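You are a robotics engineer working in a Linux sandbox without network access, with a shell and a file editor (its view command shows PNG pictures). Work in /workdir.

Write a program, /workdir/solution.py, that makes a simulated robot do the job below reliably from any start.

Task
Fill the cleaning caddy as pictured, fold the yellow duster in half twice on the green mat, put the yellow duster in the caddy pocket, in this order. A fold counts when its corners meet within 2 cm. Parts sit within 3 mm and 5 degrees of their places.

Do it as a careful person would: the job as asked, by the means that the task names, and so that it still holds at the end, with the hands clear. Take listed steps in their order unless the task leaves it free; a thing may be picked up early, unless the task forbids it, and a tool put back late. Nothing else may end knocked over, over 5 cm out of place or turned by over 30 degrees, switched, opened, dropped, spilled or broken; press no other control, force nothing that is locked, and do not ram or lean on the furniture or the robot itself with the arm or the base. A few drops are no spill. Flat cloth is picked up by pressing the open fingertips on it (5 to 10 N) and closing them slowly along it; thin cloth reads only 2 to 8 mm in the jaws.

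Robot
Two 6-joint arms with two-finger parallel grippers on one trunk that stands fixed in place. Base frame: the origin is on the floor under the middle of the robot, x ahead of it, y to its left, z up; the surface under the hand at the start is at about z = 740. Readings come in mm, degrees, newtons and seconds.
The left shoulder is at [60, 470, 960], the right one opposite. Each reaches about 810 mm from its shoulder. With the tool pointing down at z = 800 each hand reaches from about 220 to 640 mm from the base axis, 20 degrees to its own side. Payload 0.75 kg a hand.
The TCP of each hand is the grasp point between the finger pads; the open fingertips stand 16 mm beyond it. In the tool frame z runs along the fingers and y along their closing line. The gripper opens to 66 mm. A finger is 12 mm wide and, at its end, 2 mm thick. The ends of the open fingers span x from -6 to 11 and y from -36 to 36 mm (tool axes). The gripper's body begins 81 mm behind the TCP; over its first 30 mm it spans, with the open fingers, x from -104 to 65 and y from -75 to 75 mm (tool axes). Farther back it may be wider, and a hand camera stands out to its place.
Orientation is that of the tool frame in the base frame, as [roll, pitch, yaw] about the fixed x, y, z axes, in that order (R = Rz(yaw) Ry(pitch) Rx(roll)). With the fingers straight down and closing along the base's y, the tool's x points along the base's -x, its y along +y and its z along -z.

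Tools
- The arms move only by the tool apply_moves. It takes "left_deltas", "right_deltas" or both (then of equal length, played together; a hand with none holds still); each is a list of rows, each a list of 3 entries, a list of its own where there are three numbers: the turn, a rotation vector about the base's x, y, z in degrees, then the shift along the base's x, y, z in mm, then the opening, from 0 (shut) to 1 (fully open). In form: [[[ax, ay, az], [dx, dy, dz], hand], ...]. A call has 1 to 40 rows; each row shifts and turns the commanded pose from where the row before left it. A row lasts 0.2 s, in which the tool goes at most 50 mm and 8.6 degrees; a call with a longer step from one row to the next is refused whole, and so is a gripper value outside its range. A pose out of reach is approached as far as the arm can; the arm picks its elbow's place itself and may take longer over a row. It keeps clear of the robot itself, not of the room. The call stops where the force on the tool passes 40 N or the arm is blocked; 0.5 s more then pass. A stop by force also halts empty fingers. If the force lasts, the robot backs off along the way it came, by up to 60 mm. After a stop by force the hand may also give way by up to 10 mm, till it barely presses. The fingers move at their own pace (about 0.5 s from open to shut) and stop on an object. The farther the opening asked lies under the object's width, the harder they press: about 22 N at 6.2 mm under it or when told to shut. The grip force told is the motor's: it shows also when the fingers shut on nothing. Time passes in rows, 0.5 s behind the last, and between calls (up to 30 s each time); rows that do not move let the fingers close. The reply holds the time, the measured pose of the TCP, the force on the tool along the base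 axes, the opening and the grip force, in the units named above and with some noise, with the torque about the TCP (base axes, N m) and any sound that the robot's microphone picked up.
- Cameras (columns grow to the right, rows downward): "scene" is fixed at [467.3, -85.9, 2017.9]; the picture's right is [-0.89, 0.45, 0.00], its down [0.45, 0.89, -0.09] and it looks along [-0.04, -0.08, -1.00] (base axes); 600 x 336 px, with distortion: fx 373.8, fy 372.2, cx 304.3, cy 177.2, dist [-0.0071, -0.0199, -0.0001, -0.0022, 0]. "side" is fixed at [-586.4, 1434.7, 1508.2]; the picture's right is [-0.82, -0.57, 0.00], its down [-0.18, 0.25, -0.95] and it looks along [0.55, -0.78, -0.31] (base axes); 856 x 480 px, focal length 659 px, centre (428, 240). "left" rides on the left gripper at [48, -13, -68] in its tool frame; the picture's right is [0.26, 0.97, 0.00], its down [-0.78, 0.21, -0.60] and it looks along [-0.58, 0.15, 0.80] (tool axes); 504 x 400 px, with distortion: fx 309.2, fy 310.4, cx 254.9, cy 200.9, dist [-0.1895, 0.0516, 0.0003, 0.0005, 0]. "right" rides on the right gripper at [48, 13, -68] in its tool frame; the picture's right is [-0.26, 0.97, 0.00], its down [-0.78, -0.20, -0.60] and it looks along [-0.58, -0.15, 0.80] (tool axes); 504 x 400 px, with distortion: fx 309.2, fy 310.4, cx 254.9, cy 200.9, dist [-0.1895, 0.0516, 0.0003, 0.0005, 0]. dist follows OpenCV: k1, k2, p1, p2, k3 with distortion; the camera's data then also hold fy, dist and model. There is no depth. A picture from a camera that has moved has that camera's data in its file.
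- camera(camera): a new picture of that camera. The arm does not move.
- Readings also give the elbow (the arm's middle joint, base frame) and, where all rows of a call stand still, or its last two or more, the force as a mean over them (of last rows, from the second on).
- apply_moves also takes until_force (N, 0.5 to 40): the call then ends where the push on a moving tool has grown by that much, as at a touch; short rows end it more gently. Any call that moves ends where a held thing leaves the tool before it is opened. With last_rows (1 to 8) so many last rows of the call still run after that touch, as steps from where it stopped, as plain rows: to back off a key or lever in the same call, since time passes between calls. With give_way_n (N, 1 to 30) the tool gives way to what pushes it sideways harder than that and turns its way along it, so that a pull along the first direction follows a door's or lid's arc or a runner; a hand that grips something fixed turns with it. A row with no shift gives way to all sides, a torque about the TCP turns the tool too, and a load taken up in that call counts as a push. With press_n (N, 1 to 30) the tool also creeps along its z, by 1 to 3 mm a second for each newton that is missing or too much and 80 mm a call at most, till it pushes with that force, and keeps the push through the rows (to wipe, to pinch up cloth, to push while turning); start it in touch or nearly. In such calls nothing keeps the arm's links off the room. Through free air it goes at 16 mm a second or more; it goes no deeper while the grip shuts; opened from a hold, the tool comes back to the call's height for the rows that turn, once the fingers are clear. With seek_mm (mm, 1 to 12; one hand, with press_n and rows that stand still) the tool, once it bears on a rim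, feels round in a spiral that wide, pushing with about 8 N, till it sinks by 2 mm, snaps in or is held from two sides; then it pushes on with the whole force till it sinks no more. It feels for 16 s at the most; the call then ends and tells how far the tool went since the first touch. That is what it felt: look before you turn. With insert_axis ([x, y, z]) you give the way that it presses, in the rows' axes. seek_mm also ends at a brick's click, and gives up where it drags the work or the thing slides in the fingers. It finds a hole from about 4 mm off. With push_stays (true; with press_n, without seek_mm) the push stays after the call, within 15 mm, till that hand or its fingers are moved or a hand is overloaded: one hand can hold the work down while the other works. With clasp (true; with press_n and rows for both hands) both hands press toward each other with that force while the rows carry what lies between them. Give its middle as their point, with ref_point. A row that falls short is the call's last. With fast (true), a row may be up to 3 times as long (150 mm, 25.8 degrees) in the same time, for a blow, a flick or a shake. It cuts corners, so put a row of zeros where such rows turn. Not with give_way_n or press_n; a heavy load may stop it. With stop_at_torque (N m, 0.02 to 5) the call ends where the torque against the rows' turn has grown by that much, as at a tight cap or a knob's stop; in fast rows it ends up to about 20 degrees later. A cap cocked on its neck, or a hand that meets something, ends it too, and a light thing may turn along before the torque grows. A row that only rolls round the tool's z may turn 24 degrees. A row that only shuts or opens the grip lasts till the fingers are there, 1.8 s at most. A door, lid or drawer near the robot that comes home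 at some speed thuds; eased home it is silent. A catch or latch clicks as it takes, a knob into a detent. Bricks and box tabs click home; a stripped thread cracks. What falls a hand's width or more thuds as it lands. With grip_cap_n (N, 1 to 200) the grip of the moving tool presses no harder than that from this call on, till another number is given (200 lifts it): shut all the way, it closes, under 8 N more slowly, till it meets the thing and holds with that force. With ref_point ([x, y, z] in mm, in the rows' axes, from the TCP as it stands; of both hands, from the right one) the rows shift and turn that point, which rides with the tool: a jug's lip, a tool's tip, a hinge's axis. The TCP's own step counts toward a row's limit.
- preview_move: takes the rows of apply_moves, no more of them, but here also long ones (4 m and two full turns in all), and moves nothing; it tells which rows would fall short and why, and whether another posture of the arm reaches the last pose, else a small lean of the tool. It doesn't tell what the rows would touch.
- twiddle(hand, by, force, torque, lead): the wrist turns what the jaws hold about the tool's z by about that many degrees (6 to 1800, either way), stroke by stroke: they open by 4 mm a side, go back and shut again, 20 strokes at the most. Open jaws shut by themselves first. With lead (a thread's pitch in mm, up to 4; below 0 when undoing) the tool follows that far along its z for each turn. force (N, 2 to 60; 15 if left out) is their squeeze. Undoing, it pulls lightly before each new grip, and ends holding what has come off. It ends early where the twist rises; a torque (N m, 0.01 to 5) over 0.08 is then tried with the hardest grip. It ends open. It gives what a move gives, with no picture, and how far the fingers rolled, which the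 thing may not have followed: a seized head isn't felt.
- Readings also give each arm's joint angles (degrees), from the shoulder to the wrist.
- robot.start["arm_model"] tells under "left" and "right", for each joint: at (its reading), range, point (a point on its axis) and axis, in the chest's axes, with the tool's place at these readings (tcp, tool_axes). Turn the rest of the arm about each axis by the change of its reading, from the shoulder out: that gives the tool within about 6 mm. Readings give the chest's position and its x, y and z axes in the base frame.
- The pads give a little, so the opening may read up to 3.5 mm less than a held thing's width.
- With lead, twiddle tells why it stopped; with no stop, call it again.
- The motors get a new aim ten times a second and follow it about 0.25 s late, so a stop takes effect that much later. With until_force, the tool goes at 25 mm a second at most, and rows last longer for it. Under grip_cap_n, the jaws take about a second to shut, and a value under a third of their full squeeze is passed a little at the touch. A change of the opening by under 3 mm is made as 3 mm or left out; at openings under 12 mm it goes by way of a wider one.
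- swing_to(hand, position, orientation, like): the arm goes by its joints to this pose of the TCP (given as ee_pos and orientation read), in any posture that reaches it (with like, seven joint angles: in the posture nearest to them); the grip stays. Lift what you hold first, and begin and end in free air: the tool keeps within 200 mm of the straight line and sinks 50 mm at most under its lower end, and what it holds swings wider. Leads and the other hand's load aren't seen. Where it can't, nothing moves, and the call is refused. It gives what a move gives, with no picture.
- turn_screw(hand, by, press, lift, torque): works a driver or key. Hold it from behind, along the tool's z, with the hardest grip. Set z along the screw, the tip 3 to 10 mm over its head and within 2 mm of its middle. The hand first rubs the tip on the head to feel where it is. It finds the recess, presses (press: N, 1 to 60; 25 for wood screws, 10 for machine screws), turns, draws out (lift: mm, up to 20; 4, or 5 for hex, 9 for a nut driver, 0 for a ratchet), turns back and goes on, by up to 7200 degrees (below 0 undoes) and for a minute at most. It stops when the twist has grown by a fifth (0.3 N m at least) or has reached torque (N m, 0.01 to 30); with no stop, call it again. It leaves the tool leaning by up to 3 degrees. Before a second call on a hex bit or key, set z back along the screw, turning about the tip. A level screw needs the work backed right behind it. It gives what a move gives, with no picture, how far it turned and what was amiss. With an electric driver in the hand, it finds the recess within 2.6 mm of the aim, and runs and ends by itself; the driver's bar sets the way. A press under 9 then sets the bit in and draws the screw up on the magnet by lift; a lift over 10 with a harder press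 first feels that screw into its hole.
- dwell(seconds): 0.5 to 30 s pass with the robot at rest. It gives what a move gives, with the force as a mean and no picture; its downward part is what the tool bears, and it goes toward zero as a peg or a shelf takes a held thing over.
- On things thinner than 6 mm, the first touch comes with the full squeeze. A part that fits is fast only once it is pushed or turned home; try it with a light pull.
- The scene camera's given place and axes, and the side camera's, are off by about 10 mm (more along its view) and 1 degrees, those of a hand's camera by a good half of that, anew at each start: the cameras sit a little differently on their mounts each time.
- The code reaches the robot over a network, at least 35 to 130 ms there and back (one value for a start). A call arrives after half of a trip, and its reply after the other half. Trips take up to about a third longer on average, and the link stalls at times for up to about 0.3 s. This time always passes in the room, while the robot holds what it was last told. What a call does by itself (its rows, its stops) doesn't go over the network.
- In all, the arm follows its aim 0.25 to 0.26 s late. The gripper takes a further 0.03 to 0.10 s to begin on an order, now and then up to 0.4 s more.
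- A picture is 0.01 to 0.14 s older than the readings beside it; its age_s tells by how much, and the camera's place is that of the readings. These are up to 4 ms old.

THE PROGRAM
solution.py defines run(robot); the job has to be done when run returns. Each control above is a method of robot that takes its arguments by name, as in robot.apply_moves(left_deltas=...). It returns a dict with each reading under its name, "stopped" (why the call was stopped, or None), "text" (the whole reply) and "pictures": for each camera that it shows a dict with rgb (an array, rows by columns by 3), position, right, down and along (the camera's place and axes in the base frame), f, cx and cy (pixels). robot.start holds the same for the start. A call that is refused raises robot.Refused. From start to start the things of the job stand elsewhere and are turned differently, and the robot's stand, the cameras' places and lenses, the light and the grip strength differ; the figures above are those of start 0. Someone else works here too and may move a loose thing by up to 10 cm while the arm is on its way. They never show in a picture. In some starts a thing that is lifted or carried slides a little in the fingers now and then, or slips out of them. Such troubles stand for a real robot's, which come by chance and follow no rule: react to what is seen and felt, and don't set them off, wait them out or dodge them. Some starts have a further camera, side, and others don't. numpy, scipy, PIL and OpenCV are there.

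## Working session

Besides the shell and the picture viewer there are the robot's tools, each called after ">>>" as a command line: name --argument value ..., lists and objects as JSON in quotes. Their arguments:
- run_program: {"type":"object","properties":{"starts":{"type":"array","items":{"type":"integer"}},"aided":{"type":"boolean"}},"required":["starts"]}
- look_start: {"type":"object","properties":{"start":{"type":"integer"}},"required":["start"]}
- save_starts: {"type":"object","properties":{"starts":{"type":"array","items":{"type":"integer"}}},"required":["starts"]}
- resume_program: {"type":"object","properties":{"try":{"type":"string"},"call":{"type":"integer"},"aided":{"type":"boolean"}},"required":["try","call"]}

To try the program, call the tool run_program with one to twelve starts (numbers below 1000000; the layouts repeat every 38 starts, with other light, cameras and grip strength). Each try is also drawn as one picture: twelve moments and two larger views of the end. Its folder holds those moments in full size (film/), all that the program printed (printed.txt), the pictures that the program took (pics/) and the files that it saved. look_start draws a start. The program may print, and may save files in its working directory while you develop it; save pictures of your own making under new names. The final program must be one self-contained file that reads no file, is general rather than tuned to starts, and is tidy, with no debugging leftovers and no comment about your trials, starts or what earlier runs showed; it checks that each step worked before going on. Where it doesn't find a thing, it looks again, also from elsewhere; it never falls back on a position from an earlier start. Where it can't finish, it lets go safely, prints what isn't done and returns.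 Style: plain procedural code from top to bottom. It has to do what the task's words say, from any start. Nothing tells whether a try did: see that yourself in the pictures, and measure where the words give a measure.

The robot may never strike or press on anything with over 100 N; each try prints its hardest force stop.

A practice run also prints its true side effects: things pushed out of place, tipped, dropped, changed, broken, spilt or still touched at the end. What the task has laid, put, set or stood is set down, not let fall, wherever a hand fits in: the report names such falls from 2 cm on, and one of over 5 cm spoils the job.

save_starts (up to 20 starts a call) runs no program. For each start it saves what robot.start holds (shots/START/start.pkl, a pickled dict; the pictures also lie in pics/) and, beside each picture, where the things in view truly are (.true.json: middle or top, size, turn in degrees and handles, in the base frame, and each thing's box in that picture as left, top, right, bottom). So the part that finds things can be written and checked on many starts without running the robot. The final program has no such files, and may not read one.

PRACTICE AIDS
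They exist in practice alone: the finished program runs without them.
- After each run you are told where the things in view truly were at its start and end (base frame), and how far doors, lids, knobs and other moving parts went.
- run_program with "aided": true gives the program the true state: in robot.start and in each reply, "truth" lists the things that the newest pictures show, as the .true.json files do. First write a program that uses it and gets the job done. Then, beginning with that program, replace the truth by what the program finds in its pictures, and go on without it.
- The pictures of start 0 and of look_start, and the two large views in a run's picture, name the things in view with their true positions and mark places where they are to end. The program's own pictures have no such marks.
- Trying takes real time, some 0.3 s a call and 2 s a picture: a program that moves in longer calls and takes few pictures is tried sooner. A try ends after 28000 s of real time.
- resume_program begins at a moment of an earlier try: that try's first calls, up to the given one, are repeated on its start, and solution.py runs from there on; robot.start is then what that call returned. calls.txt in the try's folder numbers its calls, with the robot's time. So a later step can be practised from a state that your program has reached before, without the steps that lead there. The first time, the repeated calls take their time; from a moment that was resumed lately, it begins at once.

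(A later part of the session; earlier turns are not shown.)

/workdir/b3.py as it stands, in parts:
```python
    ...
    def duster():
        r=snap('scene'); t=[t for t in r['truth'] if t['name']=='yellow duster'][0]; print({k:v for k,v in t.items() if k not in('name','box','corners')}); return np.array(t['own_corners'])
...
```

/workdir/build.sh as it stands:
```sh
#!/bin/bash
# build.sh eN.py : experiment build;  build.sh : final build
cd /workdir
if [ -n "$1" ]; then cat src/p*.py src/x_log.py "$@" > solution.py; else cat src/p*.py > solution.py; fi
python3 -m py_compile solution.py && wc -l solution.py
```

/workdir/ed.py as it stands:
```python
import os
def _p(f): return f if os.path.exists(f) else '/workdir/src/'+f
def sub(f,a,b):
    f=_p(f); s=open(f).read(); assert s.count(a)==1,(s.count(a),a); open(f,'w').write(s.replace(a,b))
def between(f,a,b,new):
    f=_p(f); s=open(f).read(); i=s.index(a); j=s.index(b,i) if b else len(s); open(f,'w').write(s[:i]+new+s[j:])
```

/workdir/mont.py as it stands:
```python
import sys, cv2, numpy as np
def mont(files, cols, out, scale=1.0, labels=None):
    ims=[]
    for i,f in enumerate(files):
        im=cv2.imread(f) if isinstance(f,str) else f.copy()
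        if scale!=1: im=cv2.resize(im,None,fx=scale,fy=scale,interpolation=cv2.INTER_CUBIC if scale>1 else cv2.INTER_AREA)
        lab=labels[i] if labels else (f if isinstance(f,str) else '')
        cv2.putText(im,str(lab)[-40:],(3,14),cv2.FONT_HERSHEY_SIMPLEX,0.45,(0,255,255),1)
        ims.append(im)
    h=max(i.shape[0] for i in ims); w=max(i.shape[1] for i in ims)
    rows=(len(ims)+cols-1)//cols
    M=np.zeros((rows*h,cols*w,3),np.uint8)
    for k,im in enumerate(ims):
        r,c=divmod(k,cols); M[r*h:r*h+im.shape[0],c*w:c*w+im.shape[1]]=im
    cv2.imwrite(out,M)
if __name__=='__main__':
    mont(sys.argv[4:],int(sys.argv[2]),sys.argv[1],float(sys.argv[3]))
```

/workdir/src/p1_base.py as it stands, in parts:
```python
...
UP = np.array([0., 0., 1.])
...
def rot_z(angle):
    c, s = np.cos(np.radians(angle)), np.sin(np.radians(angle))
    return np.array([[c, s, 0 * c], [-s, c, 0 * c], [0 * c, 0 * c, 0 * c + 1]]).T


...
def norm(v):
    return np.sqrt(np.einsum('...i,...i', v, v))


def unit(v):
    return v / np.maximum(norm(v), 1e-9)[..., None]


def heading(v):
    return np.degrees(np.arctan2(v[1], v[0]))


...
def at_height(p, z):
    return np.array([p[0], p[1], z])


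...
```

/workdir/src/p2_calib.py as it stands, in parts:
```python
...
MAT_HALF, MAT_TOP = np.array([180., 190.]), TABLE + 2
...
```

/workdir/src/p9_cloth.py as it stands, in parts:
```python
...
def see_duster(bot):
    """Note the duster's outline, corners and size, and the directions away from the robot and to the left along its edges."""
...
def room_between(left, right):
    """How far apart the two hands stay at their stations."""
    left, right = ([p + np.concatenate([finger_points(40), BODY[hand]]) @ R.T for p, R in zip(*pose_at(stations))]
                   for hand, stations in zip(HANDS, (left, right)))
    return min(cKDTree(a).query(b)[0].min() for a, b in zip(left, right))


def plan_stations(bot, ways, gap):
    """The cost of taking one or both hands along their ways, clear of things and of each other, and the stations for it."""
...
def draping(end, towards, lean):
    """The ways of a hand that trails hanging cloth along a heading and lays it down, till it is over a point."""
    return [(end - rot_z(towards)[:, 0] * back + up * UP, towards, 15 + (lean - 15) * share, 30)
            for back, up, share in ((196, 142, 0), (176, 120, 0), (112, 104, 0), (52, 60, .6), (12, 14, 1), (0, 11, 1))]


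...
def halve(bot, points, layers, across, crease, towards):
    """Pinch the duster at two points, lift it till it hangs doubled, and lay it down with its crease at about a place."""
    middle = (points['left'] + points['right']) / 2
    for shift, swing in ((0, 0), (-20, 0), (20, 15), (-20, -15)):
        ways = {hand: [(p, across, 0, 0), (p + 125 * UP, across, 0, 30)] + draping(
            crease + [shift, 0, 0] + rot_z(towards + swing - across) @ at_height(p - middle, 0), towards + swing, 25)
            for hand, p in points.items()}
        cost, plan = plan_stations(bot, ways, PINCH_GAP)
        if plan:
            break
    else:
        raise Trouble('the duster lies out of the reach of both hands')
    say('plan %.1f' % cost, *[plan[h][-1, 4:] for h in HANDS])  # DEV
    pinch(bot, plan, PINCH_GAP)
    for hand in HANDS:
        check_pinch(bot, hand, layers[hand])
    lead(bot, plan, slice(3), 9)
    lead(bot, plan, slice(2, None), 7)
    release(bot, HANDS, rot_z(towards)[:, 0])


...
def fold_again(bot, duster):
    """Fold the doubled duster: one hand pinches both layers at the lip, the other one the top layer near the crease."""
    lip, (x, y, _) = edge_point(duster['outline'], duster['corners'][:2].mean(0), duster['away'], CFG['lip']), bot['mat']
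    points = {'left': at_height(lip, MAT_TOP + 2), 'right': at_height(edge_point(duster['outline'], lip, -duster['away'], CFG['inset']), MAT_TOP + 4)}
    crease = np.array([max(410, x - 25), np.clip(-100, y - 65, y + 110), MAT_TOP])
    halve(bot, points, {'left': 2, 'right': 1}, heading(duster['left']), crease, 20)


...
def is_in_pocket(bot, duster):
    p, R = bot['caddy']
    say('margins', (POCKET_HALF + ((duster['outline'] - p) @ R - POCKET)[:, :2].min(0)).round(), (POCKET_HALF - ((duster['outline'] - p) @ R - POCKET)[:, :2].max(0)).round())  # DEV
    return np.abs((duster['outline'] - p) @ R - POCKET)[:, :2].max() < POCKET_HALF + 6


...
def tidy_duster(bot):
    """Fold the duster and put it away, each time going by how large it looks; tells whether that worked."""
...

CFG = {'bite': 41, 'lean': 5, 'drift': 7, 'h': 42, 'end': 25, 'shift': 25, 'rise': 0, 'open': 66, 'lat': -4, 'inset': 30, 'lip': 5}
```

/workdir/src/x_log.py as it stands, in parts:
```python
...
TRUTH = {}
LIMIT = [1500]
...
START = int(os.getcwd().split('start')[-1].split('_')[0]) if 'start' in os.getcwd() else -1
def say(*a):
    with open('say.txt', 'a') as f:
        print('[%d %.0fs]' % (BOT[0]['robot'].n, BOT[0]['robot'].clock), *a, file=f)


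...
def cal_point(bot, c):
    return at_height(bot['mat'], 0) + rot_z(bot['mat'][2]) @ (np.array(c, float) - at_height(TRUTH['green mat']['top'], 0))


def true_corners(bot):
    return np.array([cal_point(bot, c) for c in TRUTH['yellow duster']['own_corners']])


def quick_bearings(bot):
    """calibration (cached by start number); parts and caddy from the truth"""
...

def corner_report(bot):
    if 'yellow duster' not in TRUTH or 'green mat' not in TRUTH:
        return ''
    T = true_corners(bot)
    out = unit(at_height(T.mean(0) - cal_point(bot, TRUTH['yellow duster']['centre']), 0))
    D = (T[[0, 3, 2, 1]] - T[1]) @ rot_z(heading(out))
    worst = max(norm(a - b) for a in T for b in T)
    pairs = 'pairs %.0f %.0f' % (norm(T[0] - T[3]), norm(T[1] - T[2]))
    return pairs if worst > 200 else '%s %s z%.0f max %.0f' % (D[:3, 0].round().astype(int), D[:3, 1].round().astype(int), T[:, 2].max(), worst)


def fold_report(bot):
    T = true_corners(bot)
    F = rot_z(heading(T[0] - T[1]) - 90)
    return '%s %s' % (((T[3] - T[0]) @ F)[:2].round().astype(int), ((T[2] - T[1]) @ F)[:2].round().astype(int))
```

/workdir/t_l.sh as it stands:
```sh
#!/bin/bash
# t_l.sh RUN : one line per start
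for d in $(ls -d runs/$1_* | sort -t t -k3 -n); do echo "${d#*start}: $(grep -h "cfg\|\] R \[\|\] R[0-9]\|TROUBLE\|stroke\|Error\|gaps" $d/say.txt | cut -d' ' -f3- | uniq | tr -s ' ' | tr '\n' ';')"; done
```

```bash
cd /workdir && cat > t_pl4.py <<'E'
from dev import *
import dev
dev.say=lambda *a:None
dev.obstacles=lambda bot:[]
dev.clearance=lambda *a:100
def cost(points,across,crease,tw,lean=25):
    middle=(points['left']+points['right'])/2
    ways={hand:[(p,across,0,0),(p+125*UP,across,0,30)]+draping(crease+rot_z(tw-across)@at_height(p-middle,0),tw,lean) for hand,p in points.items()}
    c,plan=plan_stations({},ways,41)
    return '%4.1f'%c+(' t%3.0f,%3.0f l%3.0f,%3.0f r%2.0f'%(plan['left'][0,5],plan['right'][0,5],plan['left'][-1,4],plan['right'][-1,4],room_between(plan['left'],plan['right'])) if plan else ' '*22)
for x,y in ((460,-135),(510,-135),(410,-185),(460,-85),(460,-35),(460,15)):
    crease=np.array([max(430,x-40),max(-125,np.clip(-80,y-45,y+29)),742.]); d=rot_z(-5)[:,0]
    pts={'left':crease-133*d+2*UP,'right':crease-27*d+4*UP}
    print(x,y,'now',cost(pts,85,np.array([max(410,x-25),np.clip(-100,y-65,y+110),742.]),20))
    for cy in (-60,0):
      centre=np.array([max(370,x-80),np.clip(cy,y-100,y+100),742.])
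      print('   ',centre[:2],*[f'| {tw}:'+cost(pts,-95,centre+70*rot_z(tw)[:,0],tw) for tw in (-95,-120,-140,-160,-180)])
E
python3 t_pl4.py
```

```text
460 -135 now  8.2 t 30,  0 l 20, 15 r32
    [380. -60.] | -95: 9.3 t-36,  0 l -5, 25 r43 | -120: 8.3 t-30,  0 l 10, 15 r32 | -140: 8.0 t-30,  0 l 25, 10 r34 | -160: 8.2 t-27,  0 l 25, 10 r29 | -180: 9.7 t-24,  6 l 10,  0 r22
    [380. -35.] | -95: 8.8 t-27,  0 l -5, 25 r28 | -120: 8.2 t-27,  0 l 15, 15 r28 | -140: 8.1 t-27,  0 l 25, 15 r28 | -160: 8.5 t-24,  0 l 25, 10 r21 | -180: 9.6 t-24,  3 l  5,  0 r23
510 -135 now  8.8 t 39,  0 l 15,  5 r48
    [430. -60.] | -95: inf                       | -120: 8.6 t-36,  0 l 10, 20 r42 | -140: 8.4 t-30,  0 l 25, 15 r32 | -160: 8.6 t-27,  0 l 25, 15 r28 | -180: 9.5 t-27,  0 l 10,  5 r28
    [430. -35.] | -95: 9.6 t-36,  0 l -5, 25 r43 | -120: 8.6 t-33,  0 l 15, 20 r37 | -140: 8.4 t-30,  0 l 25, 15 r32 | -160: 8.8 t-27,  0 l 25, 15 r28 | -180: 9.6 t-27,  0 l  5,  5 r29
410 -185 now  8.5 t 33,  0 l 25, 20 r37
    [370. -85.] | -95: inf                       | -120: 8.8 t-42,  0 l 10, 15 r54 | -140: 8.7 t-33,  0 l 25, 10 r37 | -160: 9.0 t-33,  0 l 25, 10 r37 | -180:10.5 t-33,  6 l  0,  0 r37
    [370. -85.] | -95: inf                       | -120: 8.8 t-42,  0 l 10, 15 r54 | -140: 8.7 t-33,  0 l 25, 10 r37 | -160: 9.0 t-33,  0 l 25, 10 r37 | -180:10.5 t-33,  6 l  0,  0 r37
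460 -85 now  8.0 t 27,  0 l 15, 15 r29
    [380. -60.] | -95: 9.2 t-36,  0 l -5, 25 r43 | -120: 8.2 t-27,  0 l  5, 15 r28 | -140: 7.9 t-30,  0 l 25, 10 r34 | -160: 8.1 t-27,  0 l 25, 10 r29 | -180: 9.5 t-24,  6 l 10,  0 r22
    [380.   0.] | -95: 8.5 t-27,  0 l  0, 25 r29 | -120: 8.0 t-27,  0 l 25, 20 r29 | -140: 8.2 t-27,  0 l 25, 15 r28 | -160: 8.6 t-24,  0 l 25, 10 r21 | -180: 9.5 t-24,  0 l  5,  0 r22
460 -35 now  8.0 t 27,  0 l 15, 15 r29
    [380. -60.] | -95: 9.2 t-36,  0 l -5, 25 r43 | -120: 8.2 t-27,  0 l  5, 15 r28 | -140: 7.9 t-30,  0 l 25, 10 r34 | -160: 8.1 t-27,  0 l 25, 10 r29 | -180: 9.5 t-24,  6 l 10,  0 r22
    [380.   0.] | -95: 8.5 t-27,  0 l  0, 25 r29 | -120: 8.0 t-27,  0 l 25, 20 r29 | -140: 8.2 t-27,  0 l 25, 15 r28 | -160: 8.6 t-24,  0 l 25, 10 r21 | -180: 9.5 t-24,  0 l  5,  0 r22
460 15 now  8.1 t 27,  0 l 25,  5 r29
    [380. -60.] | -95: 9.2 t-36,  0 l -5, 25 r43 | -120: 8.2 t-27,  0 l  5, 15 r28 | -140: 8.0 t-30,  0 l 25, 10 r34 | -160: 8.1 t-24,  0 l 25, 10 r22 | -180: 9.6 t-24,  6 l 10,  0 r22
    [380.   0.] | -95: 8.6 t-27,  0 l  0, 25 r29 | -120: 8.0 t-27,  0 l 25, 20 r29 | -140: 8.2 t-24,  0 l 25, 15 r21 | -160: 8.6 t-24,  0 l 25, 10 r21 | -180: 9.5 t-24,  0 l  5,  0 r22
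```

```bash
cd /workdir && python3 - <<'E'
from ed import *
sub('p9_cloth.py',"""    crease = np.array([max(410, x - 25), np.clip(-100, y - 65, y + 110), MAT_TOP])
    halve(bot, points, {'left': 2, 'right': 1}, heading(duster['left']), crease, 20)
""","""    crease = np.array([max(385, x - 70), np.clip(-35, y - 90, y + 90), MAT_TOP]) + 70 * rot_z(CFG['tw'])[:, 0]
    halve(bot, points, {'left': 2, 'right': 1}, heading(-duster['left']), crease, CFG['tw'])
""")
sub('p9_cloth.py',"'lip': 5}","'lip': 5, 'tw': -118}")
sub('p9_cloth.py',"((0, 0), (-20, 0), (20, 15), (-20, -15))","((0, 0), (-20, 0), (20, 8), (-20, -8))")
between('x_log.py',"def corner_report","def fold_report",'''def corner_report(bot):
    if 'yellow duster' not in TRUTH or 'green mat' not in TRUTH:
        return ''
    T = true_corners(bot)
    out = unit(at_height(T.mean(0) - cal_point(bot, TRUTH['yellow duster']['centre']), 0))
    D = (T[[3, 2, 1]] - T[0]) @ rot_z(heading(out) + 45)
    worst = max(norm(a - b) for a in T for b in T)
    pairs = 'pairs %.0f %.0f' % (norm(T[0] - T[3]), norm(T[1] - T[2]))
    return pairs if worst > 200 else '%s %s z%.0f max %.0f' % (D[:, 0].round().astype(int), -D[:, 1].round().astype(int), T[:, 2].max(), worst)


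''')
E
cat > e24.py <<'E'
STARTS = [0, 1, 7, 19, 22, 16, 9, 8, 20, 39, 4, 2]
VARIANTS = [dict(inset=30, lat=4), dict(inset=30, lat=0), dict(inset=25, lat=2)]


def experiment(bot):
    k = STARTS.index(START)
    LIMIT[0] = 300
    CFG.update(VARIANTS[k % 3], tries=3)
    say('cfg', *VARIANTS[k % 3].values())
    quick_bearings(bot)
    tidy_duster(bot)
    is_in_pocket(bot, see_duster(bot))
    say('R', corner_report(bot))
E
./build.sh e24.py
```

```text
2124 solution.py
```

>>> run_program --starts '[0,1,7,19,22,16,9,8,20,39,4,2]' --aided true

```text
start 0: the program ran to its end; ended at 152 s after 40 calls; force stops 0; side effects: none; picture: runs/044_start0/film.png
truly, at the start (base frame, mm): cleaning caddy middle [496.0, -529.0, 753.0], turned -92.0 degrees; contact spray can middle [306.0, 272.0, 792.0], turned -56.0 degrees; key polish bottle middle [548.0, 134.0, 788.0], turned 142.0 degrees; swab tube middle [579.0, 216.0, 782.0], turned -48.0 degrees; key brush middle [475.0, 73.0, 786.0], turned -59.0 degrees; head cleaner bottle middle [617.0, 140.0, 775.0], turned -5.0 degrees; fader grease pot middle [309.0, 60.0, 763.0], turned -157.0 degrees; dust blower middle [489.0, 254.0, 794.0], turned -165.0 degrees; cleaning cassette box middle [459.0, 160.0, 773.0], turned -109.0 degrees; screen wipes pack middle [415.0, 66.0, 770.0], turned -98.0 degrees; yellow duster middle [414.0, -217.0, 743.0], its own corners [[252.0, -90.0, 743.0], [285.0, -369.0, 744.0], [567.0, -340.0, 743.0], [534.0, -61.0, 743.0]], 100% lying open; green mat top [410.0, -185.0, 742.0], turned -90.0 degrees; caddy pocket top [423.0, -527.0, 746.0], turned -92.0 degrees; modular synth middle [440.0, 705.0, 772.0], turned -90.0 degrees; yellow patch plug middle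 [337.0, 534.0, 745.0], turned -176.0 degrees; yellow patch plug middle [293.0, 534.0, 745.0], turned -177.0 degrees
truly, at the end (base frame, mm): cleaning caddy middle [496.0, -529.0, 753.0], turned -92.0 degrees; contact spray can middle [306.0, 272.0, 792.0], turned -56.0 degrees; key polish bottle middle [548.0, 134.0, 788.0], turned 142.0 degrees; swab tube middle [579.0, 216.0, 782.0], turned -48.0 degrees; key brush middle [475.0, 73.0, 786.0], turned -59.0 degrees; head cleaner bottle middle [617.0, 140.0, 775.0], turned -5.0 degrees; fader grease pot middle [309.0, 60.0, 763.0], turned -157.0 degrees; dust blower middle [489.0, 254.0, 794.0], turned -165.0 degrees; cleaning cassette box middle [459.0, 160.0, 773.0], turned -109.0 degrees; screen wipes pack middle [416.0, 73.0, 770.0], turned -94.0 degrees; yellow duster middle [393.0, -108.0, 747.0], its own corners [[348.0, -33.0, 759.0], [352.0, -44.0, 743.0], [363.0, -34.0, 743.0], [362.0, -32.0, 743.0]], 27% lying open; green mat top [410.0, -185.0, 742.0], turned -90.0 degrees; caddy pocket top [423.0, -527.0, 746.0], turned -92.0 degrees; yellow patch plug middle [293.0, 534.0, 745.0], turned -177.0 degrees; yellow patch plug middle [337.0, 534.0, 745.0], turned -176.0 degrees; modular synth middle [440.0, 705.0, 772.0], turned -90.0 degrees
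the duster's lowest layer was not caught; trying again

start 1: the program ran to its end; ended at 164 s after 49 calls; force stops 0; side effects: none; picture: runs/044_start1/film.png
truly, at the start (base frame, mm): cleaning caddy middle [454.0, -427.0, 753.0], turned 91.0 degrees; contact spray can middle [535.0, 214.0, 792.0], turned -46.0 degrees; key polish bottle middle [466.0, 107.0, 788.0], turned 100.0 degrees; swab tube middle [693.0, 181.0, 782.0], turned 66.0 degrees; key brush middle [515.0, 309.0, 786.0], turned 68.0 degrees; head cleaner bottle middle [622.0, 248.0, 775.0], turned 74.0 degrees; fader grease pot middle [319.0, 132.0, 763.0], turned -145.0 degrees; dust blower middle [622.0, 160.0, 794.0], turned 43.0 degrees; cleaning cassette box middle [337.0, 254.0, 773.0], turned -65.0 degrees; screen wipes pack middle [390.0, 117.0, 770.0], turned 102.0 degrees; yellow duster middle [461.0, -136.0, 743.0], its own corners [[304.0, -2.0, 743.0], [326.0, -282.0, 744.0], [609.0, -265.0, 743.0], [587.0, 15.0, 743.0]], 100% lying open; green mat top [460.0, -135.0, 742.0], turned -90.0 degrees; caddy pocket top [527.0, -427.0, 746.0], turned 91.0 degrees; yellow patch plug middle [387.0, 584.0, 745.0], turned -176.0 degrees; yellow patch plug middle [343.0, 584.0, 745.0], turned -177.0 degrees; modular synth middle [490.0, 755.0, 772.0], turned -90.0 degrees
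truly, at the end (base frame, mm): cleaning caddy middle [454.0, -427.0, 753.0], turned 91.0 degrees; contact spray can middle [535.0, 214.0, 792.0], turned -46.0 degrees; key polish bottle middle [466.0, 107.0, 788.0], turned 100.0 degrees; swab tube middle [693.0, 181.0, 782.0], turned 66.0 degrees; key brush middle [515.0, 309.0, 786.0], turned 68.0 degrees; head cleaner bottle middle [622.0, 248.0, 775.0], turned 74.0 degrees; fader grease pot middle [319.0, 132.0, 763.0], turned -145.0 degrees; dust blower middle [622.0, 160.0, 794.0], turned 43.0 degrees; cleaning cassette box middle [337.0, 254.0, 773.0], turned -65.0 degrees; screen wipes pack middle [390.0, 117.0, 770.0], turned 102.0 degrees; yellow duster middle [392.0, -60.0, 747.0], its own corners [[357.0, 29.0, 759.0], [357.0, 12.0, 749.0], [364.0, 22.0, 749.0], [369.0, 25.0, 751.0]], 26% lying open; green mat top [460.0, -135.0, 742.0], turned -90.0 degrees; caddy pocket top [527.0, -427.0, 746.0], turned 91.0 degrees; yellow patch plug middle [343.0, 584.0, 745.0], turned -177.0 degrees; yellow patch plug middle [387.0, 584.0, 745.0], turned -176.0 degrees; yellow patch lead middle [365.0, 487.0, 742.0]
the duster's lowest layer was not caught; trying again

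start 7: the program ran to its end; ended at 159 s after 42 calls; force stops 0; side effects: none; picture: runs/044_start7/film.png
truly, at the start (base frame, mm): cleaning caddy middle [473.0, -357.0, 753.0], turned -84.0 degrees; contact spray can middle [543.0, 362.0, 792.0], turned 81.0 degrees; key polish bottle middle [475.0, 301.0, 788.0], turned -53.0 degrees; swab tube middle [368.0, 369.0, 782.0], turned -47.0 degrees; key brush middle [684.0, 293.0, 786.0], turned 179.0 degrees; head cleaner bottle middle [593.0, 316.0, 775.0], turned 91.0 degrees; fader grease pot middle [294.0, 228.0, 763.0], turned -141.0 degrees; dust blower middle [317.0, 438.0, 794.0], turned -31.0 degrees; cleaning cassette box middle [452.0, 413.0, 773.0], turned -81.0 degrees; screen wipes pack middle [392.0, 285.0, 770.0], turned 8.0 degrees; yellow duster middle [481.0, 5.0, 743.0], its own corners [[325.0, 140.0, 743.0], [345.0, -140.0, 744.0], [628.0, -125.0, 743.0], [608.0, 155.0, 743.0]], 100% lying open; green mat top [460.0, 15.0, 742.0], turned -90.0 degrees; caddy pocket top [400.0, -365.0, 746.0], turned -84.0 degrees
truly, at the end (base frame, mm): cleaning caddy middle [473.0, -357.0, 753.0], turned -84.0 degrees; contact spray can middle [543.0, 362.0, 792.0], turned 81.0 degrees; key polish bottle middle [475.0, 301.0, 788.0], turned -53.0 degrees; swab tube middle [368.0, 369.0, 782.0], turned -47.0 degrees; key brush middle [684.0, 293.0, 786.0], turned 179.0 degrees; head cleaner bottle middle [593.0, 316.0, 775.0], turned 91.0 degrees; fader grease pot middle [294.0, 228.0, 763.0], turned -141.0 degrees; dust blower middle [317.0, 438.0, 794.0], turned -31.0 degrees; cleaning cassette box middle [452.0, 413.0, 773.0], turned -81.0 degrees; screen wipes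 pack middle [392.0, 285.0, 770.0], turned 8.0 degrees; yellow duster middle [395.0, -49.0, 747.0], its own corners [[362.0, 45.0, 743.0], [370.0, 23.0, 743.0], [380.0, 31.0, 744.0], [373.0, 39.0, 746.0]], 28% lying open; green mat top [460.0, 15.0, 742.0], turned -90.0 degrees; caddy pocket top [400.0, -365.0, 746.0], turned -84.0 degrees; yellow patch lead middle [365.0, 637.0, 742.0]; yellow patch plug middle [343.0, 734.0, 745.0], turned -177.0 degrees; yellow patch plug middle [387.0, 734.0, 745.0], turned -176.0 degrees
the duster's lowest layer was not caught; trying again

start 19: the program ran to its end; ended at 178 s after 46 calls; force stops 0; side effects: none; picture: runs/044_start19/film.png
truly, at the start (base frame, mm): cleaning caddy middle [528.0, -528.0, 753.0], turned -82.0 degrees; contact spray can middle [281.0, 149.0, 792.0], turned 72.0 degrees; key polish bottle middle [514.0, 255.0, 788.0], turned 165.0 degrees; swab tube middle [446.0, 125.0, 782.0], turned 69.0 degrees; key brush middle [517.0, 108.0, 786.0], turned 135.0 degrees; head cleaner bottle middle [569.0, 129.0, 775.0], turned 9.0 degrees; fader grease pot middle [626.0, 246.0, 763.0], turned -4.0 degrees; dust blower middle [378.0, 120.0, 794.0], turned -99.0 degrees; cleaning cassette box middle [456.0, 211.0, 773.0], turned -86.0 degrees; screen wipes pack middle [404.0, 190.0, 770.0], turned -125.0 degrees; yellow duster middle [454.0, -145.0, 743.0], its own corners [[304.0, -3.0, 743.0], [311.0, -284.0, 744.0], [595.0, -282.0, 743.0], [588.0, -1.0, 743.0]], 100% lying open; green mat top [460.0, -135.0, 742.0], turned -90.0 degrees; caddy pocket top [455.0, -538.0, 746.0], turned -82.0 degrees; yellow patch plug middle [387.0, 584.0, 745.0], turned -176.0 degrees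; yellow patch plug middle [343.0, 584.0, 745.0], turned -177.0 degrees; modular synth middle [490.0, 755.0, 772.0], turned -90.0 degrees
truly, at the end (base frame, mm): cleaning caddy middle [528.0, -528.0, 753.0], turned -82.0 degrees; contact spray can middle [281.0, 149.0, 792.0], turned 72.0 degrees; key polish bottle middle [514.0, 255.0, 788.0], turned 165.0 degrees; swab tube middle [446.0, 125.0, 782.0], turned 69.0 degrees; key brush middle [517.0, 108.0, 786.0], turned 135.0 degrees; head cleaner bottle middle [569.0, 129.0, 775.0], turned 9.0 degrees; fader grease pot middle [626.0, 246.0, 763.0], turned -4.0 degrees; dust blower middle [378.0, 120.0, 794.0], turned -99.0 degrees; cleaning cassette box middle [456.0, 211.0, 773.0], turned -86.0 degrees; screen wipes pack middle [404.0, 190.0, 770.0], turned -125.0 degrees; yellow duster middle [455.0, -551.0, 752.0], its own corners [[517.0, -477.0, 749.0], [493.0, -471.0, 748.0], [508.0, -479.0, 747.0], [510.0, -483.0, 748.0]], 27% lying open; green mat top [460.0, -135.0, 742.0], turned -90.0 degrees; caddy pocket top [455.0, -538.0, 746.0], turned -82.0 degrees; yellow patch plug middle [343.0, 584.0, 745.0], turned -177.0 degrees; yellow patch plug middle [387.0, 584.0, 745.0], turned -176.0 degrees; yellow patch lead middle [365.0, 487.0, 742.0]

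start 22: the program ran to its end; ended at 178 s after 50 calls; force stops 0; side effects: none; picture: runs/044_start22/film.png
truly, at the start (base frame, mm): cleaning caddy middle [495.0, -355.0, 753.0], turned -76.0 degrees; contact spray can middle [596.0, 337.0, 792.0], turned 48.0 degrees; key polish bottle middle [492.0, 408.0, 788.0], turned -14.0 degrees; swab tube middle [599.0, 433.0, 782.0], turned 35.0 degrees; key brush middle [703.0, 279.0, 786.0], turned 42.0 degrees; head cleaner bottle middle [428.0, 326.0, 775.0], turned -176.0 degrees; fader grease pot middle [308.0, 259.0, 763.0], turned -23.0 degrees; dust blower middle [685.0, 468.0, 794.0], turned 156.0 degrees; cleaning cassette box middle [297.0, 394.0, 773.0], turned -74.0 degrees; screen wipes pack middle [517.0, 243.0, 770.0], turned -168.0 degrees; yellow duster middle [448.0, 44.0, 743.0], its own corners [[297.0, 185.0, 743.0], [307.0, -96.0, 744.0], [590.0, -92.0, 743.0], [581.0, 189.0, 743.0]], 100% lying open; green mat top [460.0, 15.0, 742.0], turned -90.0 degrees; caddy pocket top [423.0, -374.0, 746.0], turned -76.0 degrees; yellow patch plug middle [343.0, 734.0, 745.0], turned -177.0 degrees; yellow patch plug middle [387.0, 734.0, 745.0], turned -176.0 degrees; yellow patch lead middle [365.0, 637.0, 742.0]
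truly, at the end (base frame, mm): cleaning caddy middle [495.0, -355.0, 753.0], turned -76.0 degrees; contact spray can middle [596.0, 337.0, 792.0], turned 48.0 degrees; key polish bottle middle [492.0, 408.0, 788.0], turned -14.0 degrees; swab tube middle [599.0, 433.0, 782.0], turned 35.0 degrees; key brush middle [703.0, 279.0, 786.0], turned 42.0 degrees; head cleaner bottle middle [428.0, 326.0, 775.0], turned -176.0 degrees; fader grease pot middle [308.0, 259.0, 763.0], turned -23.0 degrees; dust blower middle [685.0, 468.0, 794.0], turned 156.0 degrees; cleaning cassette box middle [297.0, 394.0, 773.0], turned -74.0 degrees; screen wipes pack middle [517.0, 243.0, 770.0], turned -168.0 degrees; yellow duster middle [438.0, -372.0, 753.0], its own corners [[353.0, -329.0, 764.0], [359.0, -343.0, 747.0], [363.0, -327.0, 747.0], [370.0, -331.0, 752.0]], 26% lying open; green mat top [460.0, 15.0, 742.0], turned -90.0 degrees; caddy pocket top [423.0, -374.0, 746.0], turned -76.0 degrees; yellow patch lead middle [365.0, 637.0, 742.0]; yellow patch plug middle [343.0, 734.0, 745.0], turned -177.0 degrees; yellow patch plug middle [387.0, 734.0, 745.0], turned -176.0 degrees

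start 16: the program ran to its end; ended at 176 s after 50 calls; force stops 0; side effects: none; picture: runs/044_start16/film.png
truly, at the start (base frame, mm): cleaning caddy middle [643.0, -500.0, 753.0], turned 93.0 degrees; contact spray can middle [596.0, 102.0, 792.0], turned -62.0 degrees; key polish bottle middle [652.0, 298.0, 788.0], turned 128.0 degrees; swab tube middle [688.0, 204.0, 782.0], turned -22.0 degrees; key brush middle [485.0, 140.0, 786.0], turned -177.0 degrees; head cleaner bottle middle [680.0, 138.0, 775.0], turned 133.0 degrees; fader grease pot middle [395.0, 326.0, 763.0], turned 31.0 degrees; dust blower middle [574.0, 210.0, 794.0], turned -172.0 degrees; cleaning cassette box middle [422.0, 219.0, 773.0], turned -88.0 degrees; screen wipes pack middle [417.0, 117.0, 770.0], turned 65.0 degrees; yellow duster middle [511.0, -136.0, 743.0], its own corners [[354.0, -2.0, 743.0], [376.0, -282.0, 744.0], [659.0, -265.0, 743.0], [637.0, 15.0, 743.0]], 100% lying open; green mat top [510.0, -135.0, 742.0], turned -90.0 degrees; caddy pocket top [716.0, -496.0, 746.0], turned 93.0 degrees; yellow patch plug middle [393.0, 584.0, 745.0], turned -177.0 degrees; yellow patch plug middle [437.0, 584.0, 745.0], turned -176.0 degrees; modular synth middle [540.0, 755.0, 772.0], turned -90.0 degrees
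truly, at the end (base frame, mm): cleaning caddy middle [643.0, -500.0, 753.0], turned 93.0 degrees; contact spray can middle [596.0, 102.0, 792.0], turned -62.0 degrees; key polish bottle middle [652.0, 298.0, 788.0], turned 128.0 degrees; swab tube middle [688.0, 204.0, 782.0], turned -22.0 degrees; key brush middle [485.0, 140.0, 786.0], turned -177.0 degrees; head cleaner bottle middle [680.0, 138.0, 775.0], turned 133.0 degrees; fader grease pot middle [395.0, 326.0, 763.0], turned 31.0 degrees; dust blower middle [574.0, 210.0, 794.0], turned -172.0 degrees; cleaning cassette box middle [422.0, 219.0, 773.0], turned -88.0 degrees; screen wipes pack middle [417.0, 117.0, 770.0], turned 65.0 degrees; yellow duster middle [721.0, -503.0, 752.0], its own corners [[772.0, -423.0, 761.0], [755.0, -426.0, 747.0], [772.0, -427.0, 747.0], [768.0, -439.0, 750.0]], 26% lying open; green mat top [510.0, -135.0, 742.0], turned -90.0 degrees; caddy pocket top [716.0, -496.0, 746.0], turned 93.0 degrees; yellow patch plug middle [393.0, 584.0, 745.0], turned -177.0 degrees; yellow patch plug middle [437.0, 584.0, 745.0], turned -176.0 degrees; yellow patch lead middle [415.0, 487.0, 742.0]

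start 9: the program ran to its end; ended at 168 s after 51 calls; force stops 0; side effects: none; picture: runs/044_start9/film.png
truly, at the start (base frame, mm): cleaning caddy middle [548.0, -442.0, 753.0], turned 100.0 degrees; contact spray can middle [321.0, 179.0, 792.0], turned 97.0 degrees; key polish bottle middle [556.0, 334.0, 788.0], turned 69.0 degrees; swab tube middle [721.0, 346.0, 782.0], turned -73.0 degrees; key brush middle [720.0, 283.0, 786.0], turned -155.0 degrees; head cleaner bottle middle [601.0, 258.0, 775.0], turned 149.0 degrees; fader grease pot middle [306.0, 303.0, 763.0], turned 7.0 degrees; dust blower middle [519.0, 171.0, 794.0], turned -111.0 degrees; cleaning cassette box middle [453.0, 266.0, 773.0], turned -44.0 degrees; screen wipes pack middle [298.0, 122.0, 771.0], turned -138.0 degrees; yellow duster middle [438.0, -76.0, 743.0], its own corners [[281.0, 58.0, 743.0], [303.0, -223.0, 744.0], [587.0, -204.0, 743.0], [564.0, 76.0, 743.0]], 100% lying open; green mat top [460.0, -85.0, 742.0], turned -90.0 degrees; caddy pocket top [621.0, -429.0, 746.0], turned 100.0 degrees; yellow patch plug middle [343.0, 634.0, 745.0], turned -177.0 degrees; yellow patch plug middle [387.0, 634.0, 745.0], turned -176.0 degrees; modular synth middle [490.0, 805.0, 772.0], turned -90.0 degrees
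truly, at the end (base frame, mm): cleaning caddy middle [548.0, -442.0, 753.0], turned 100.0 degrees; contact spray can middle [321.0, 179.0, 792.0], turned 97.0 degrees; key polish bottle middle [556.0, 334.0, 788.0], turned 69.0 degrees; swab tube middle [721.0, 346.0, 782.0], turned -73.0 degrees; key brush middle [720.0, 283.0, 786.0], turned -155.0 degrees; head cleaner bottle middle [601.0, 258.0, 775.0], turned 149.0 degrees; fader grease pot middle [306.0, 303.0, 763.0], turned 7.0 degrees; dust blower middle [519.0, 171.0, 794.0], turned -111.0 degrees; cleaning cassette box middle [453.0, 266.0, 773.0], turned -44.0 degrees; screen wipes pack middle [298.0, 122.0, 771.0], turned -138.0 degrees; yellow duster middle [395.0, -49.0, 748.0], its own corners [[361.0, 36.0, 753.0], [355.0, 18.0, 750.0], [365.0, 30.0, 743.0], [369.0, 25.0, 746.0]], 26% lying open; green mat top [460.0, -85.0, 742.0], turned -90.0 degrees; caddy pocket top [621.0, -429.0, 746.0], turned 100.0 degrees; yellow patch plug middle [343.0, 634.0, 745.0], turned -177.0 degrees; yellow patch plug middle [387.0, 634.0, 745.0], turned -176.0 degrees; yellow patch lead middle [365.0, 537.0, 742.0]
the duster's lowest layer was not caught; trying again

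start 8: the program ran to its end; ended at 172 s after 45 calls; force stops 1, the hardest at 40 N; side effects: none; picture: runs/044_start8/film.png
truly, at the start (base frame, mm): cleaning caddy middle [471.0, -354.0, 753.0], turned -93.0 degrees; contact spray can middle [411.0, 274.0, 792.0], turned -85.0 degrees; key polish bottle middle [676.0, 283.0, 788.0], turned -27.0 degrees; swab tube middle [443.0, 385.0, 782.0], turned 121.0 degrees; key brush middle [607.0, 301.0, 786.0], turned -102.0 degrees; head cleaner bottle middle [668.0, 382.0, 775.0], turned -65.0 degrees; fader grease pot middle [291.0, 241.0, 763.0], turned -171.0 degrees; dust blower middle [542.0, 297.0, 794.0], turned 157.0 degrees; cleaning cassette box middle [327.0, 380.0, 773.0], turned -53.0 degrees; screen wipes pack middle [591.0, 217.0, 771.0], turned 42.0 degrees; yellow duster middle [474.0, -22.0, 743.0], its own corners [[317.0, 111.0, 743.0], [340.0, -169.0, 744.0], [623.0, -150.0, 743.0], [600.0, 130.0, 743.0]], 100% lying open; green mat top [460.0, 15.0, 742.0], turned -90.0 degrees; caddy pocket top [398.0, -350.0, 746.0], turned -93.0 degrees; yellow patch plug middle [343.0, 734.0, 745.0], turned -177.0 degrees; yellow patch plug middle [387.0, 734.0, 745.0], turned -176.0 degrees; yellow patch lead middle [365.0, 637.0, 742.0]
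truly, at the end (base frame, mm): cleaning caddy middle [471.0, -354.0, 753.0], turned -93.0 degrees; contact spray can middle [411.0, 274.0, 792.0], turned -85.0 degrees; key polish bottle middle [676.0, 283.0, 788.0], turned -27.0 degrees; swab tube middle [443.0, 385.0, 782.0], turned 121.0 degrees; key brush middle [607.0, 301.0, 786.0], turned -102.0 degrees; head cleaner bottle middle [668.0, 382.0, 775.0], turned -65.0 degrees; fader grease pot middle [291.0, 241.0, 763.0], turned -171.0 degrees; dust blower middle [542.0, 297.0, 794.0], turned 157.0 degrees; cleaning cassette box middle [327.0, 380.0, 773.0], turned -53.0 degrees; screen wipes pack middle [591.0, 217.0, 771.0], turned 42.0 degrees; yellow duster middle [396.0, -46.0, 747.0], its own corners [[357.0, 39.0, 760.0], [357.0, 25.0, 743.0], [369.0, 36.0, 743.0], [365.0, 31.0, 745.0]], 27% lying open; green mat top [460.0, 15.0, 742.0], turned -90.0 degrees; caddy pocket top [398.0, -350.0, 746.0], turned -93.0 degrees; yellow patch lead middle [365.0, 637.0, 742.0]; yellow patch plug middle [343.0, 734.0, 745.0], turned -177.0 degrees; yellow patch plug middle [387.0, 734.0, 745.0], turned -176.0 degrees
stopped in row 2 (right hand): the force on the tool passed its limit at 40 N (the readings are from after the stop); the commanded pose is now the measured one; trying again

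start 20: the program ran to its end; ended at 156 s after 46 calls; force stops 0; side effects: none; picture: runs/044_start20/film.png
truly, at the start (base frame, mm): cleaning caddy middle [512.0, -436.0, 753.0], turned -85.0 degrees; contact spray can middle [564.0, 238.0, 792.0], turned 75.0 degrees; key polish bottle middle [525.0, 363.0, 788.0], turned 2.0 degrees; swab tube middle [696.0, 285.0, 782.0], turned 120.0 degrees; key brush middle [466.0, 152.0, 786.0], turned -76.0 degrees; head cleaner bottle middle [393.0, 396.0, 775.0], turned 44.0 degrees; fader grease pot middle [308.0, 193.0, 763.0], turned 118.0 degrees; dust blower middle [383.0, 169.0, 794.0], turned 176.0 degrees; cleaning cassette box middle [487.0, 240.0, 773.0], turned -116.0 degrees; screen wipes pack middle [308.0, 269.0, 770.0], turned 86.0 degrees; yellow duster middle [450.0, -109.0, 743.0], its own corners [[293.0, 25.0, 743.0], [315.0, -255.0, 744.0], [598.0, -238.0, 743.0], [576.0, 42.0, 743.0]], 100% lying open; green mat top [460.0, -85.0, 742.0], turned -90.0 degrees; caddy pocket top [439.0, -443.0, 746.0], turned -85.0 degrees; orange patch lead middle [455.0, 462.0, 742.0]; purple patch lead middle [545.0, 462.0, 742.0]; caddy leaflet middle [741.0, -66.0, 873.0], turned -89.0 degrees
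truly, at the end (base frame, mm): cleaning caddy middle [512.0, -436.0, 753.0], turned -85.0 degrees; contact spray can middle [564.0, 238.0, 792.0], turned 75.0 degrees; key polish bottle middle [525.0, 363.0, 788.0], turned 2.0 degrees; swab tube middle [696.0, 285.0, 782.0], turned 120.0 degrees; key brush middle [466.0, 152.0, 786.0], turned -76.0 degrees; head cleaner bottle middle [393.0, 396.0, 775.0], turned 44.0 degrees; fader grease pot middle [308.0, 193.0, 763.0], turned 118.0 degrees; dust blower middle [383.0, 169.0, 794.0], turned 176.0 degrees; cleaning cassette box middle [487.0, 240.0, 773.0], turned -116.0 degrees; screen wipes pack middle [308.0, 269.0, 770.0], turned 86.0 degrees; yellow duster middle [394.0, -47.0, 747.0], its own corners [[355.0, 36.0, 747.0], [353.0, 21.0, 743.0], [363.0, 31.0, 744.0], [362.0, 33.0, 753.0]], 26% lying open; green mat top [460.0, -85.0, 742.0], turned -90.0 degrees; caddy pocket top [439.0, -443.0, 746.0], turned -85.0 degrees; yellow patch plug middle [343.0, 634.0, 745.0], turned -177.0 degrees; yellow patch plug middle [387.0, 634.0, 745.0], turned -176.0 degrees; yellow patch lead middle [365.0, 537.0, 742.0]
the duster's lowest layer was not caught; trying again

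start 39: the program ran to its end; ended at 176 s after 46 calls; force stops 0; side effects: none; picture: runs/044_start39/film.png
truly, at the start (base frame, mm): cleaning caddy middle [454.0, -427.0, 753.0], turned 91.0 degrees; contact spray can middle [535.0, 214.0, 792.0], turned -46.0 degrees; key polish bottle middle [466.0, 107.0, 788.0], turned 100.0 degrees; swab tube middle [693.0, 181.0, 782.0], turned 66.0 degrees; key brush middle [515.0, 309.0, 786.0], turned 68.0 degrees; head cleaner bottle middle [622.0, 248.0, 775.0], turned 74.0 degrees; fader grease pot middle [319.0, 132.0, 763.0], turned -145.0 degrees; dust blower middle [622.0, 160.0, 794.0], turned 43.0 degrees; cleaning cassette box middle [337.0, 254.0, 773.0], turned -65.0 degrees; screen wipes pack middle [390.0, 117.0, 770.0], turned 102.0 degrees; yellow duster middle [461.0, -136.0, 743.0], its own corners [[304.0, -2.0, 743.0], [326.0, -282.0, 744.0], [609.0, -265.0, 743.0], [587.0, 15.0, 743.0]], 100% lying open; green mat top [460.0, -135.0, 742.0], turned -90.0 degrees; caddy pocket top [527.0, -427.0, 746.0], turned 91.0 degrees; yellow patch plug middle [387.0, 584.0, 745.0], turned -176.0 degrees; yellow patch plug middle [343.0, 584.0, 745.0], turned -177.0 degrees; modular synth middle [490.0, 755.0, 772.0], turned -90.0 degrees
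truly, at the end (base frame, mm): cleaning caddy middle [454.0, -427.0, 753.0], turned 91.0 degrees; contact spray can middle [535.0, 214.0, 792.0], turned -46.0 degrees; key polish bottle middle [466.0, 107.0, 788.0], turned 100.0 degrees; swab tube middle [693.0, 181.0, 782.0], turned 66.0 degrees; key brush middle [515.0, 309.0, 786.0], turned 68.0 degrees; head cleaner bottle middle [622.0, 248.0, 775.0], turned 74.0 degrees; fader grease pot middle [319.0, 132.0, 763.0], turned -145.0 degrees; dust blower middle [622.0, 160.0, 794.0], turned 43.0 degrees; cleaning cassette box middle [337.0, 254.0, 773.0], turned -65.0 degrees; screen wipes pack middle [390.0, 117.0, 770.0], turned 102.0 degrees; yellow duster middle [539.0, -426.0, 752.0], its own corners [[473.0, -359.0, 751.0], [474.0, -375.0, 747.0], [476.0, -361.0, 747.0], [483.0, -365.0, 749.0]], 26% lying open; green mat top [460.0, -135.0, 742.0], turned -90.0 degrees; caddy pocket top [527.0, -427.0, 746.0], turned 91.0 degrees; yellow patch plug middle [343.0, 584.0, 745.0], turned -177.0 degrees; yellow patch plug middle [387.0, 584.0, 745.0], turned -176.0 degrees; yellow patch lead middle [365.0, 487.0, 742.0]

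start 4: the program ran to its end; ended at 168 s after 47 calls; force stops 0; side effects: none; picture: runs/044_start4/film.png
truly, at the start (base frame, mm): cleaning caddy middle [506.0, -346.0, 753.0], turned -80.0 degrees; contact spray can middle [547.0, 263.0, 792.0], turned 139.0 degrees; key polish bottle middle [698.0, 427.0, 788.0], turned -55.0 degrees; swab tube middle [631.0, 353.0, 782.0], turned -105.0 degrees; key brush middle [330.0, 244.0, 786.0], turned 56.0 degrees; head cleaner bottle middle [282.0, 333.0, 775.0], turned -39.0 degrees; fader grease pot middle [353.0, 305.0, 763.0], turned 107.0 degrees; dust blower middle [612.0, 463.0, 794.0], turned -40.0 degrees; cleaning cassette box middle [405.0, 398.0, 773.0], turned -111.0 degrees; screen wipes pack middle [467.0, 275.0, 770.0], turned 78.0 degrees; yellow duster middle [481.0, 18.0, 743.0], its own corners [[319.0, 145.0, 743.0], [352.0, -134.0, 744.0], [635.0, -105.0, 743.0], [601.0, 174.0, 743.0]], 100% lying open; green mat top [460.0, 15.0, 742.0], turned -90.0 degrees; caddy pocket top [434.0, -359.0, 746.0], turned -80.0 degrees
truly, at the end (base frame, mm): cleaning caddy middle [506.0, -346.0, 753.0], turned -80.0 degrees; contact spray can middle [547.0, 263.0, 792.0], turned 139.0 degrees; key polish bottle middle [698.0, 427.0, 788.0], turned -55.0 degrees; swab tube middle [631.0, 353.0, 782.0], turned -105.0 degrees; key brush middle [330.0, 244.0, 786.0], turned 56.0 degrees; head cleaner bottle middle [282.0, 333.0, 775.0], turned -39.0 degrees; fader grease pot middle [353.0, 305.0, 763.0], turned 107.0 degrees; dust blower middle [612.0, 463.0, 794.0], turned -40.0 degrees; cleaning cassette box middle [405.0, 398.0, 773.0], turned -111.0 degrees; screen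 wipes pack middle [467.0, 275.0, 770.0], turned 78.0 degrees; yellow duster middle [442.0, -369.0, 752.0], its own corners [[370.0, -312.0, 758.0], [366.0, -322.0, 747.0], [373.0, -311.0, 747.0], [380.0, -316.0, 750.0]], 26% lying open; green mat top [460.0, 15.0, 742.0], turned -90.0 degrees; caddy pocket top [434.0, -359.0, 746.0], turned -80.0 degrees; yellow patch lead middle [365.0, 637.0, 742.0]; yellow patch plug middle [343.0, 734.0, 745.0], turned -177.0 degrees; yellow patch plug middle [387.0, 734.0, 745.0], turned -176.0 degrees

start 2: the program ran to its end; ended at 176 s after 45 calls; force stops 0; side effects: none; picture: runs/044_start2/film.png
truly, at the start (base frame, mm): cleaning caddy middle [476.0, -413.0, 753.0], turned 97.0 degrees; contact spray can middle [777.0, 230.0, 792.0], turned 134.0 degrees; key polish bottle middle [531.0, 404.0, 788.0], turned -45.0 degrees; swab tube middle [747.0, 389.0, 782.0], turned 0.0 degrees; key brush middle [536.0, 268.0, 786.0], turned 174.0 degrees; head cleaner bottle middle [593.0, 230.0, 775.0], turned -6.0 degrees; fader grease pot middle [611.0, 324.0, 763.0], turned 71.0 degrees; dust blower middle [357.0, 399.0, 794.0], turned 70.0 degrees; cleaning cassette box middle [460.0, 236.0, 773.0], turned -110.0 degrees; screen wipes pack middle [439.0, 324.0, 770.0], turned 158.0 degrees; yellow duster middle [511.0, -36.0, 743.0], its own corners [[354.0, 98.0, 743.0], [376.0, -182.0, 744.0], [659.0, -165.0, 743.0], [637.0, 115.0, 743.0]], 100% lying open; green mat top [510.0, -35.0, 742.0], turned -90.0 degrees; caddy pocket top [548.0, -403.0, 746.0], turned 97.0 degrees; yellow patch plug middle [393.0, 684.0, 745.0], turned -177.0 degrees; yellow patch plug middle [437.0, 684.0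, 745.0], turned -176.0 degrees; yellow patch lead middle [415.0, 587.0, 742.0]
truly, at the end (base frame, mm): cleaning caddy middle [476.0, -413.0, 753.0], turned 97.0 degrees; contact spray can middle [777.0, 230.0, 792.0], turned 134.0 degrees; key polish bottle middle [531.0, 404.0, 788.0], turned -45.0 degrees; swab tube middle [747.0, 389.0, 782.0], turned 0.0 degrees; key brush middle [536.0, 268.0, 786.0], turned 174.0 degrees; head cleaner bottle middle [593.0, 230.0, 775.0], turned -6.0 degrees; fader grease pot middle [611.0, 324.0, 763.0], turned 71.0 degrees; dust blower middle [357.0, 399.0, 794.0], turned 70.0 degrees; cleaning cassette box middle [460.0, 236.0, 773.0], turned -110.0 degrees; screen wipes pack middle [439.0, 324.0, 770.0], turned 158.0 degrees; yellow duster middle [561.0, -406.0, 752.0], its own corners [[477.0, -355.0, 768.0], [484.0, -369.0, 747.0], [485.0, -355.0, 748.0], [496.0, -359.0, 751.0]], 26% lying open; green mat top [510.0, -35.0, 742.0], turned -90.0 degrees; caddy pocket top [548.0, -403.0, 746.0], turned 97.0 degrees; yellow patch plug middle [393.0, 684.0, 745.0], turned -177.0 degrees; yellow patch lead middle [415.0, 587.0, 742.0]; yellow patch plug middle [437.0, 684.0, 745.0], turned -176.0 degrees
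```

```bash
cd /workdir; ./t_l.sh 044 | sed 's/gaps //g' | cut -c1-330
```

```text
0: cfg 30 4;2.3 2.3;R1 [ -5 -11] [ 1 -12];4.2 2.3;R [ 0 1 -3] [ 1 -2 -17] z746 max 18;4.9;TROUBLE the duster's lowest layer was not caught;R [-13 -15 -7] [ 5 4 -9] z759 max 22;
1: cfg 30 0;2.5 3.1;R1 [18 -2] [1 0];3.9 3.9;R [-12 -5 -6] [ 0 -3 -13] z746 max 14;4.2;TROUBLE the duster's lowest layer was not caught;R [-13 -9 -7] [ 1 -3 -15] z759 max 20;
2: cfg 25 2;2.2 2.2;R1 [ 8 -2] [-1 -2];2.6 2.0;R [-6 0 1] [ -4 -4 -19] z746 max 19;4.4;R3 [-18 -8 -4] [ -8 -2 -15] z768 max 26;R [-18 -8 -4] [ -8 -2 -15] z768 max 26;
4: cfg 30 0;2.2 2.2;R1 [ 6 -4] [ 4 -4];3.4 1.9;R [-6 -6 -6] [ -1 0 -15] z746 max 16;4.6;R3 [-9 -3 5] [-5 1 -9] z758 max 16;R [-9 -3 5] [-5 1 -9] z758 max 16;
7: cfg 25 2;2.2 5.1;R1 [11 -3] [ 2 -3];3.3 3.5;R [-10 -19 -17] [ -2 -4 -15] z746 max 23;4.0;TROUBLE the duster's lowest layer was not caught;R [-13 -23 -18] [ 0 -3 -15] z746 max 23;
8: cfg 30 0;2.1 2.1;R1 [ 8 -4] [ 1 -3];3.4 2.1;R [ -8 -10 -4] [ -1 0 -17] z746 max 18;3.1;TROUBLE stopped in row 2 (right hand): the force on the tool passed its limit at 40 N (the readings are from after the stop); the commanded pose is now the measured one;R [-10 -12 -5] [ -4 2 -13] z760 max 22;
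9: cfg 30 4;3.8 3.8;R1 [10 -3] [ 4 -3];3.8 2.6;R [-7 -7 -5] [ -1 -3 -15] z746 max 16;8.0;TROUBLE the duster's lowest layer was not caught;R [-12 -6 -1] [ -7 -4 -19] z753 max 19;
16: cfg 25 2;5.3 2.2;R1 [ 9 -2] [-1 -2];2.5 2.0;R [-7 -2 -1] [ -1 -2 -15] z746 max 16;4.2;R3 [-15 -4 1] [ -8 -1 -17] z761 max 22;R [-15 -4 1] [ -8 -1 -17] z761 max 22;
19: cfg 30 4;2.2 2.2;R1 [12 -2] [ 2 -1];3.5 1.8;R [-8 -5 -2] [ -2 -2 -16] z746 max 16;8.0;R3 [-5 0 10] [ -8 -9 -23] z749 max 25;R [-5 0 10] [ -8 -9 -23] z749 max 25;
20: cfg 25 2;2.3 2.3;R1 [ 9 -3] [ 3 -2];3.8 2.2;R [ -7 -10 -6] [ 0 -2 -17] z746 max 18;8.6;TROUBLE the duster's lowest layer was not caught;R [-8 -9 -3] [ 0 -2 -15] z753 max 18;
22: cfg 30 0;4.6 3.4;R1 [ 7 -4] [ 3 -3];3.4 1.9;R [-8 -5 -1] [ -2 -1 -17] z746 max 17;4.8;R3 [-16 -10 -1] [ -7 -1 -15] z764 max 23;R [-16 -10 -1] [ -7 -1 -15] z764 max 23;
39: cfg 30 4;2.2 2.2;R1 [ 9 -3] [ 1 -3];3.3 1.9;R [-8 -7 -5] [ -2 -2 -18] z746 max 18;7.8;R3 [-10 -3 -1] [ -6 -2 -16] z751 max 17;R [-10 -3 -1] [ -6 -2 -16] z751 max 17;
```

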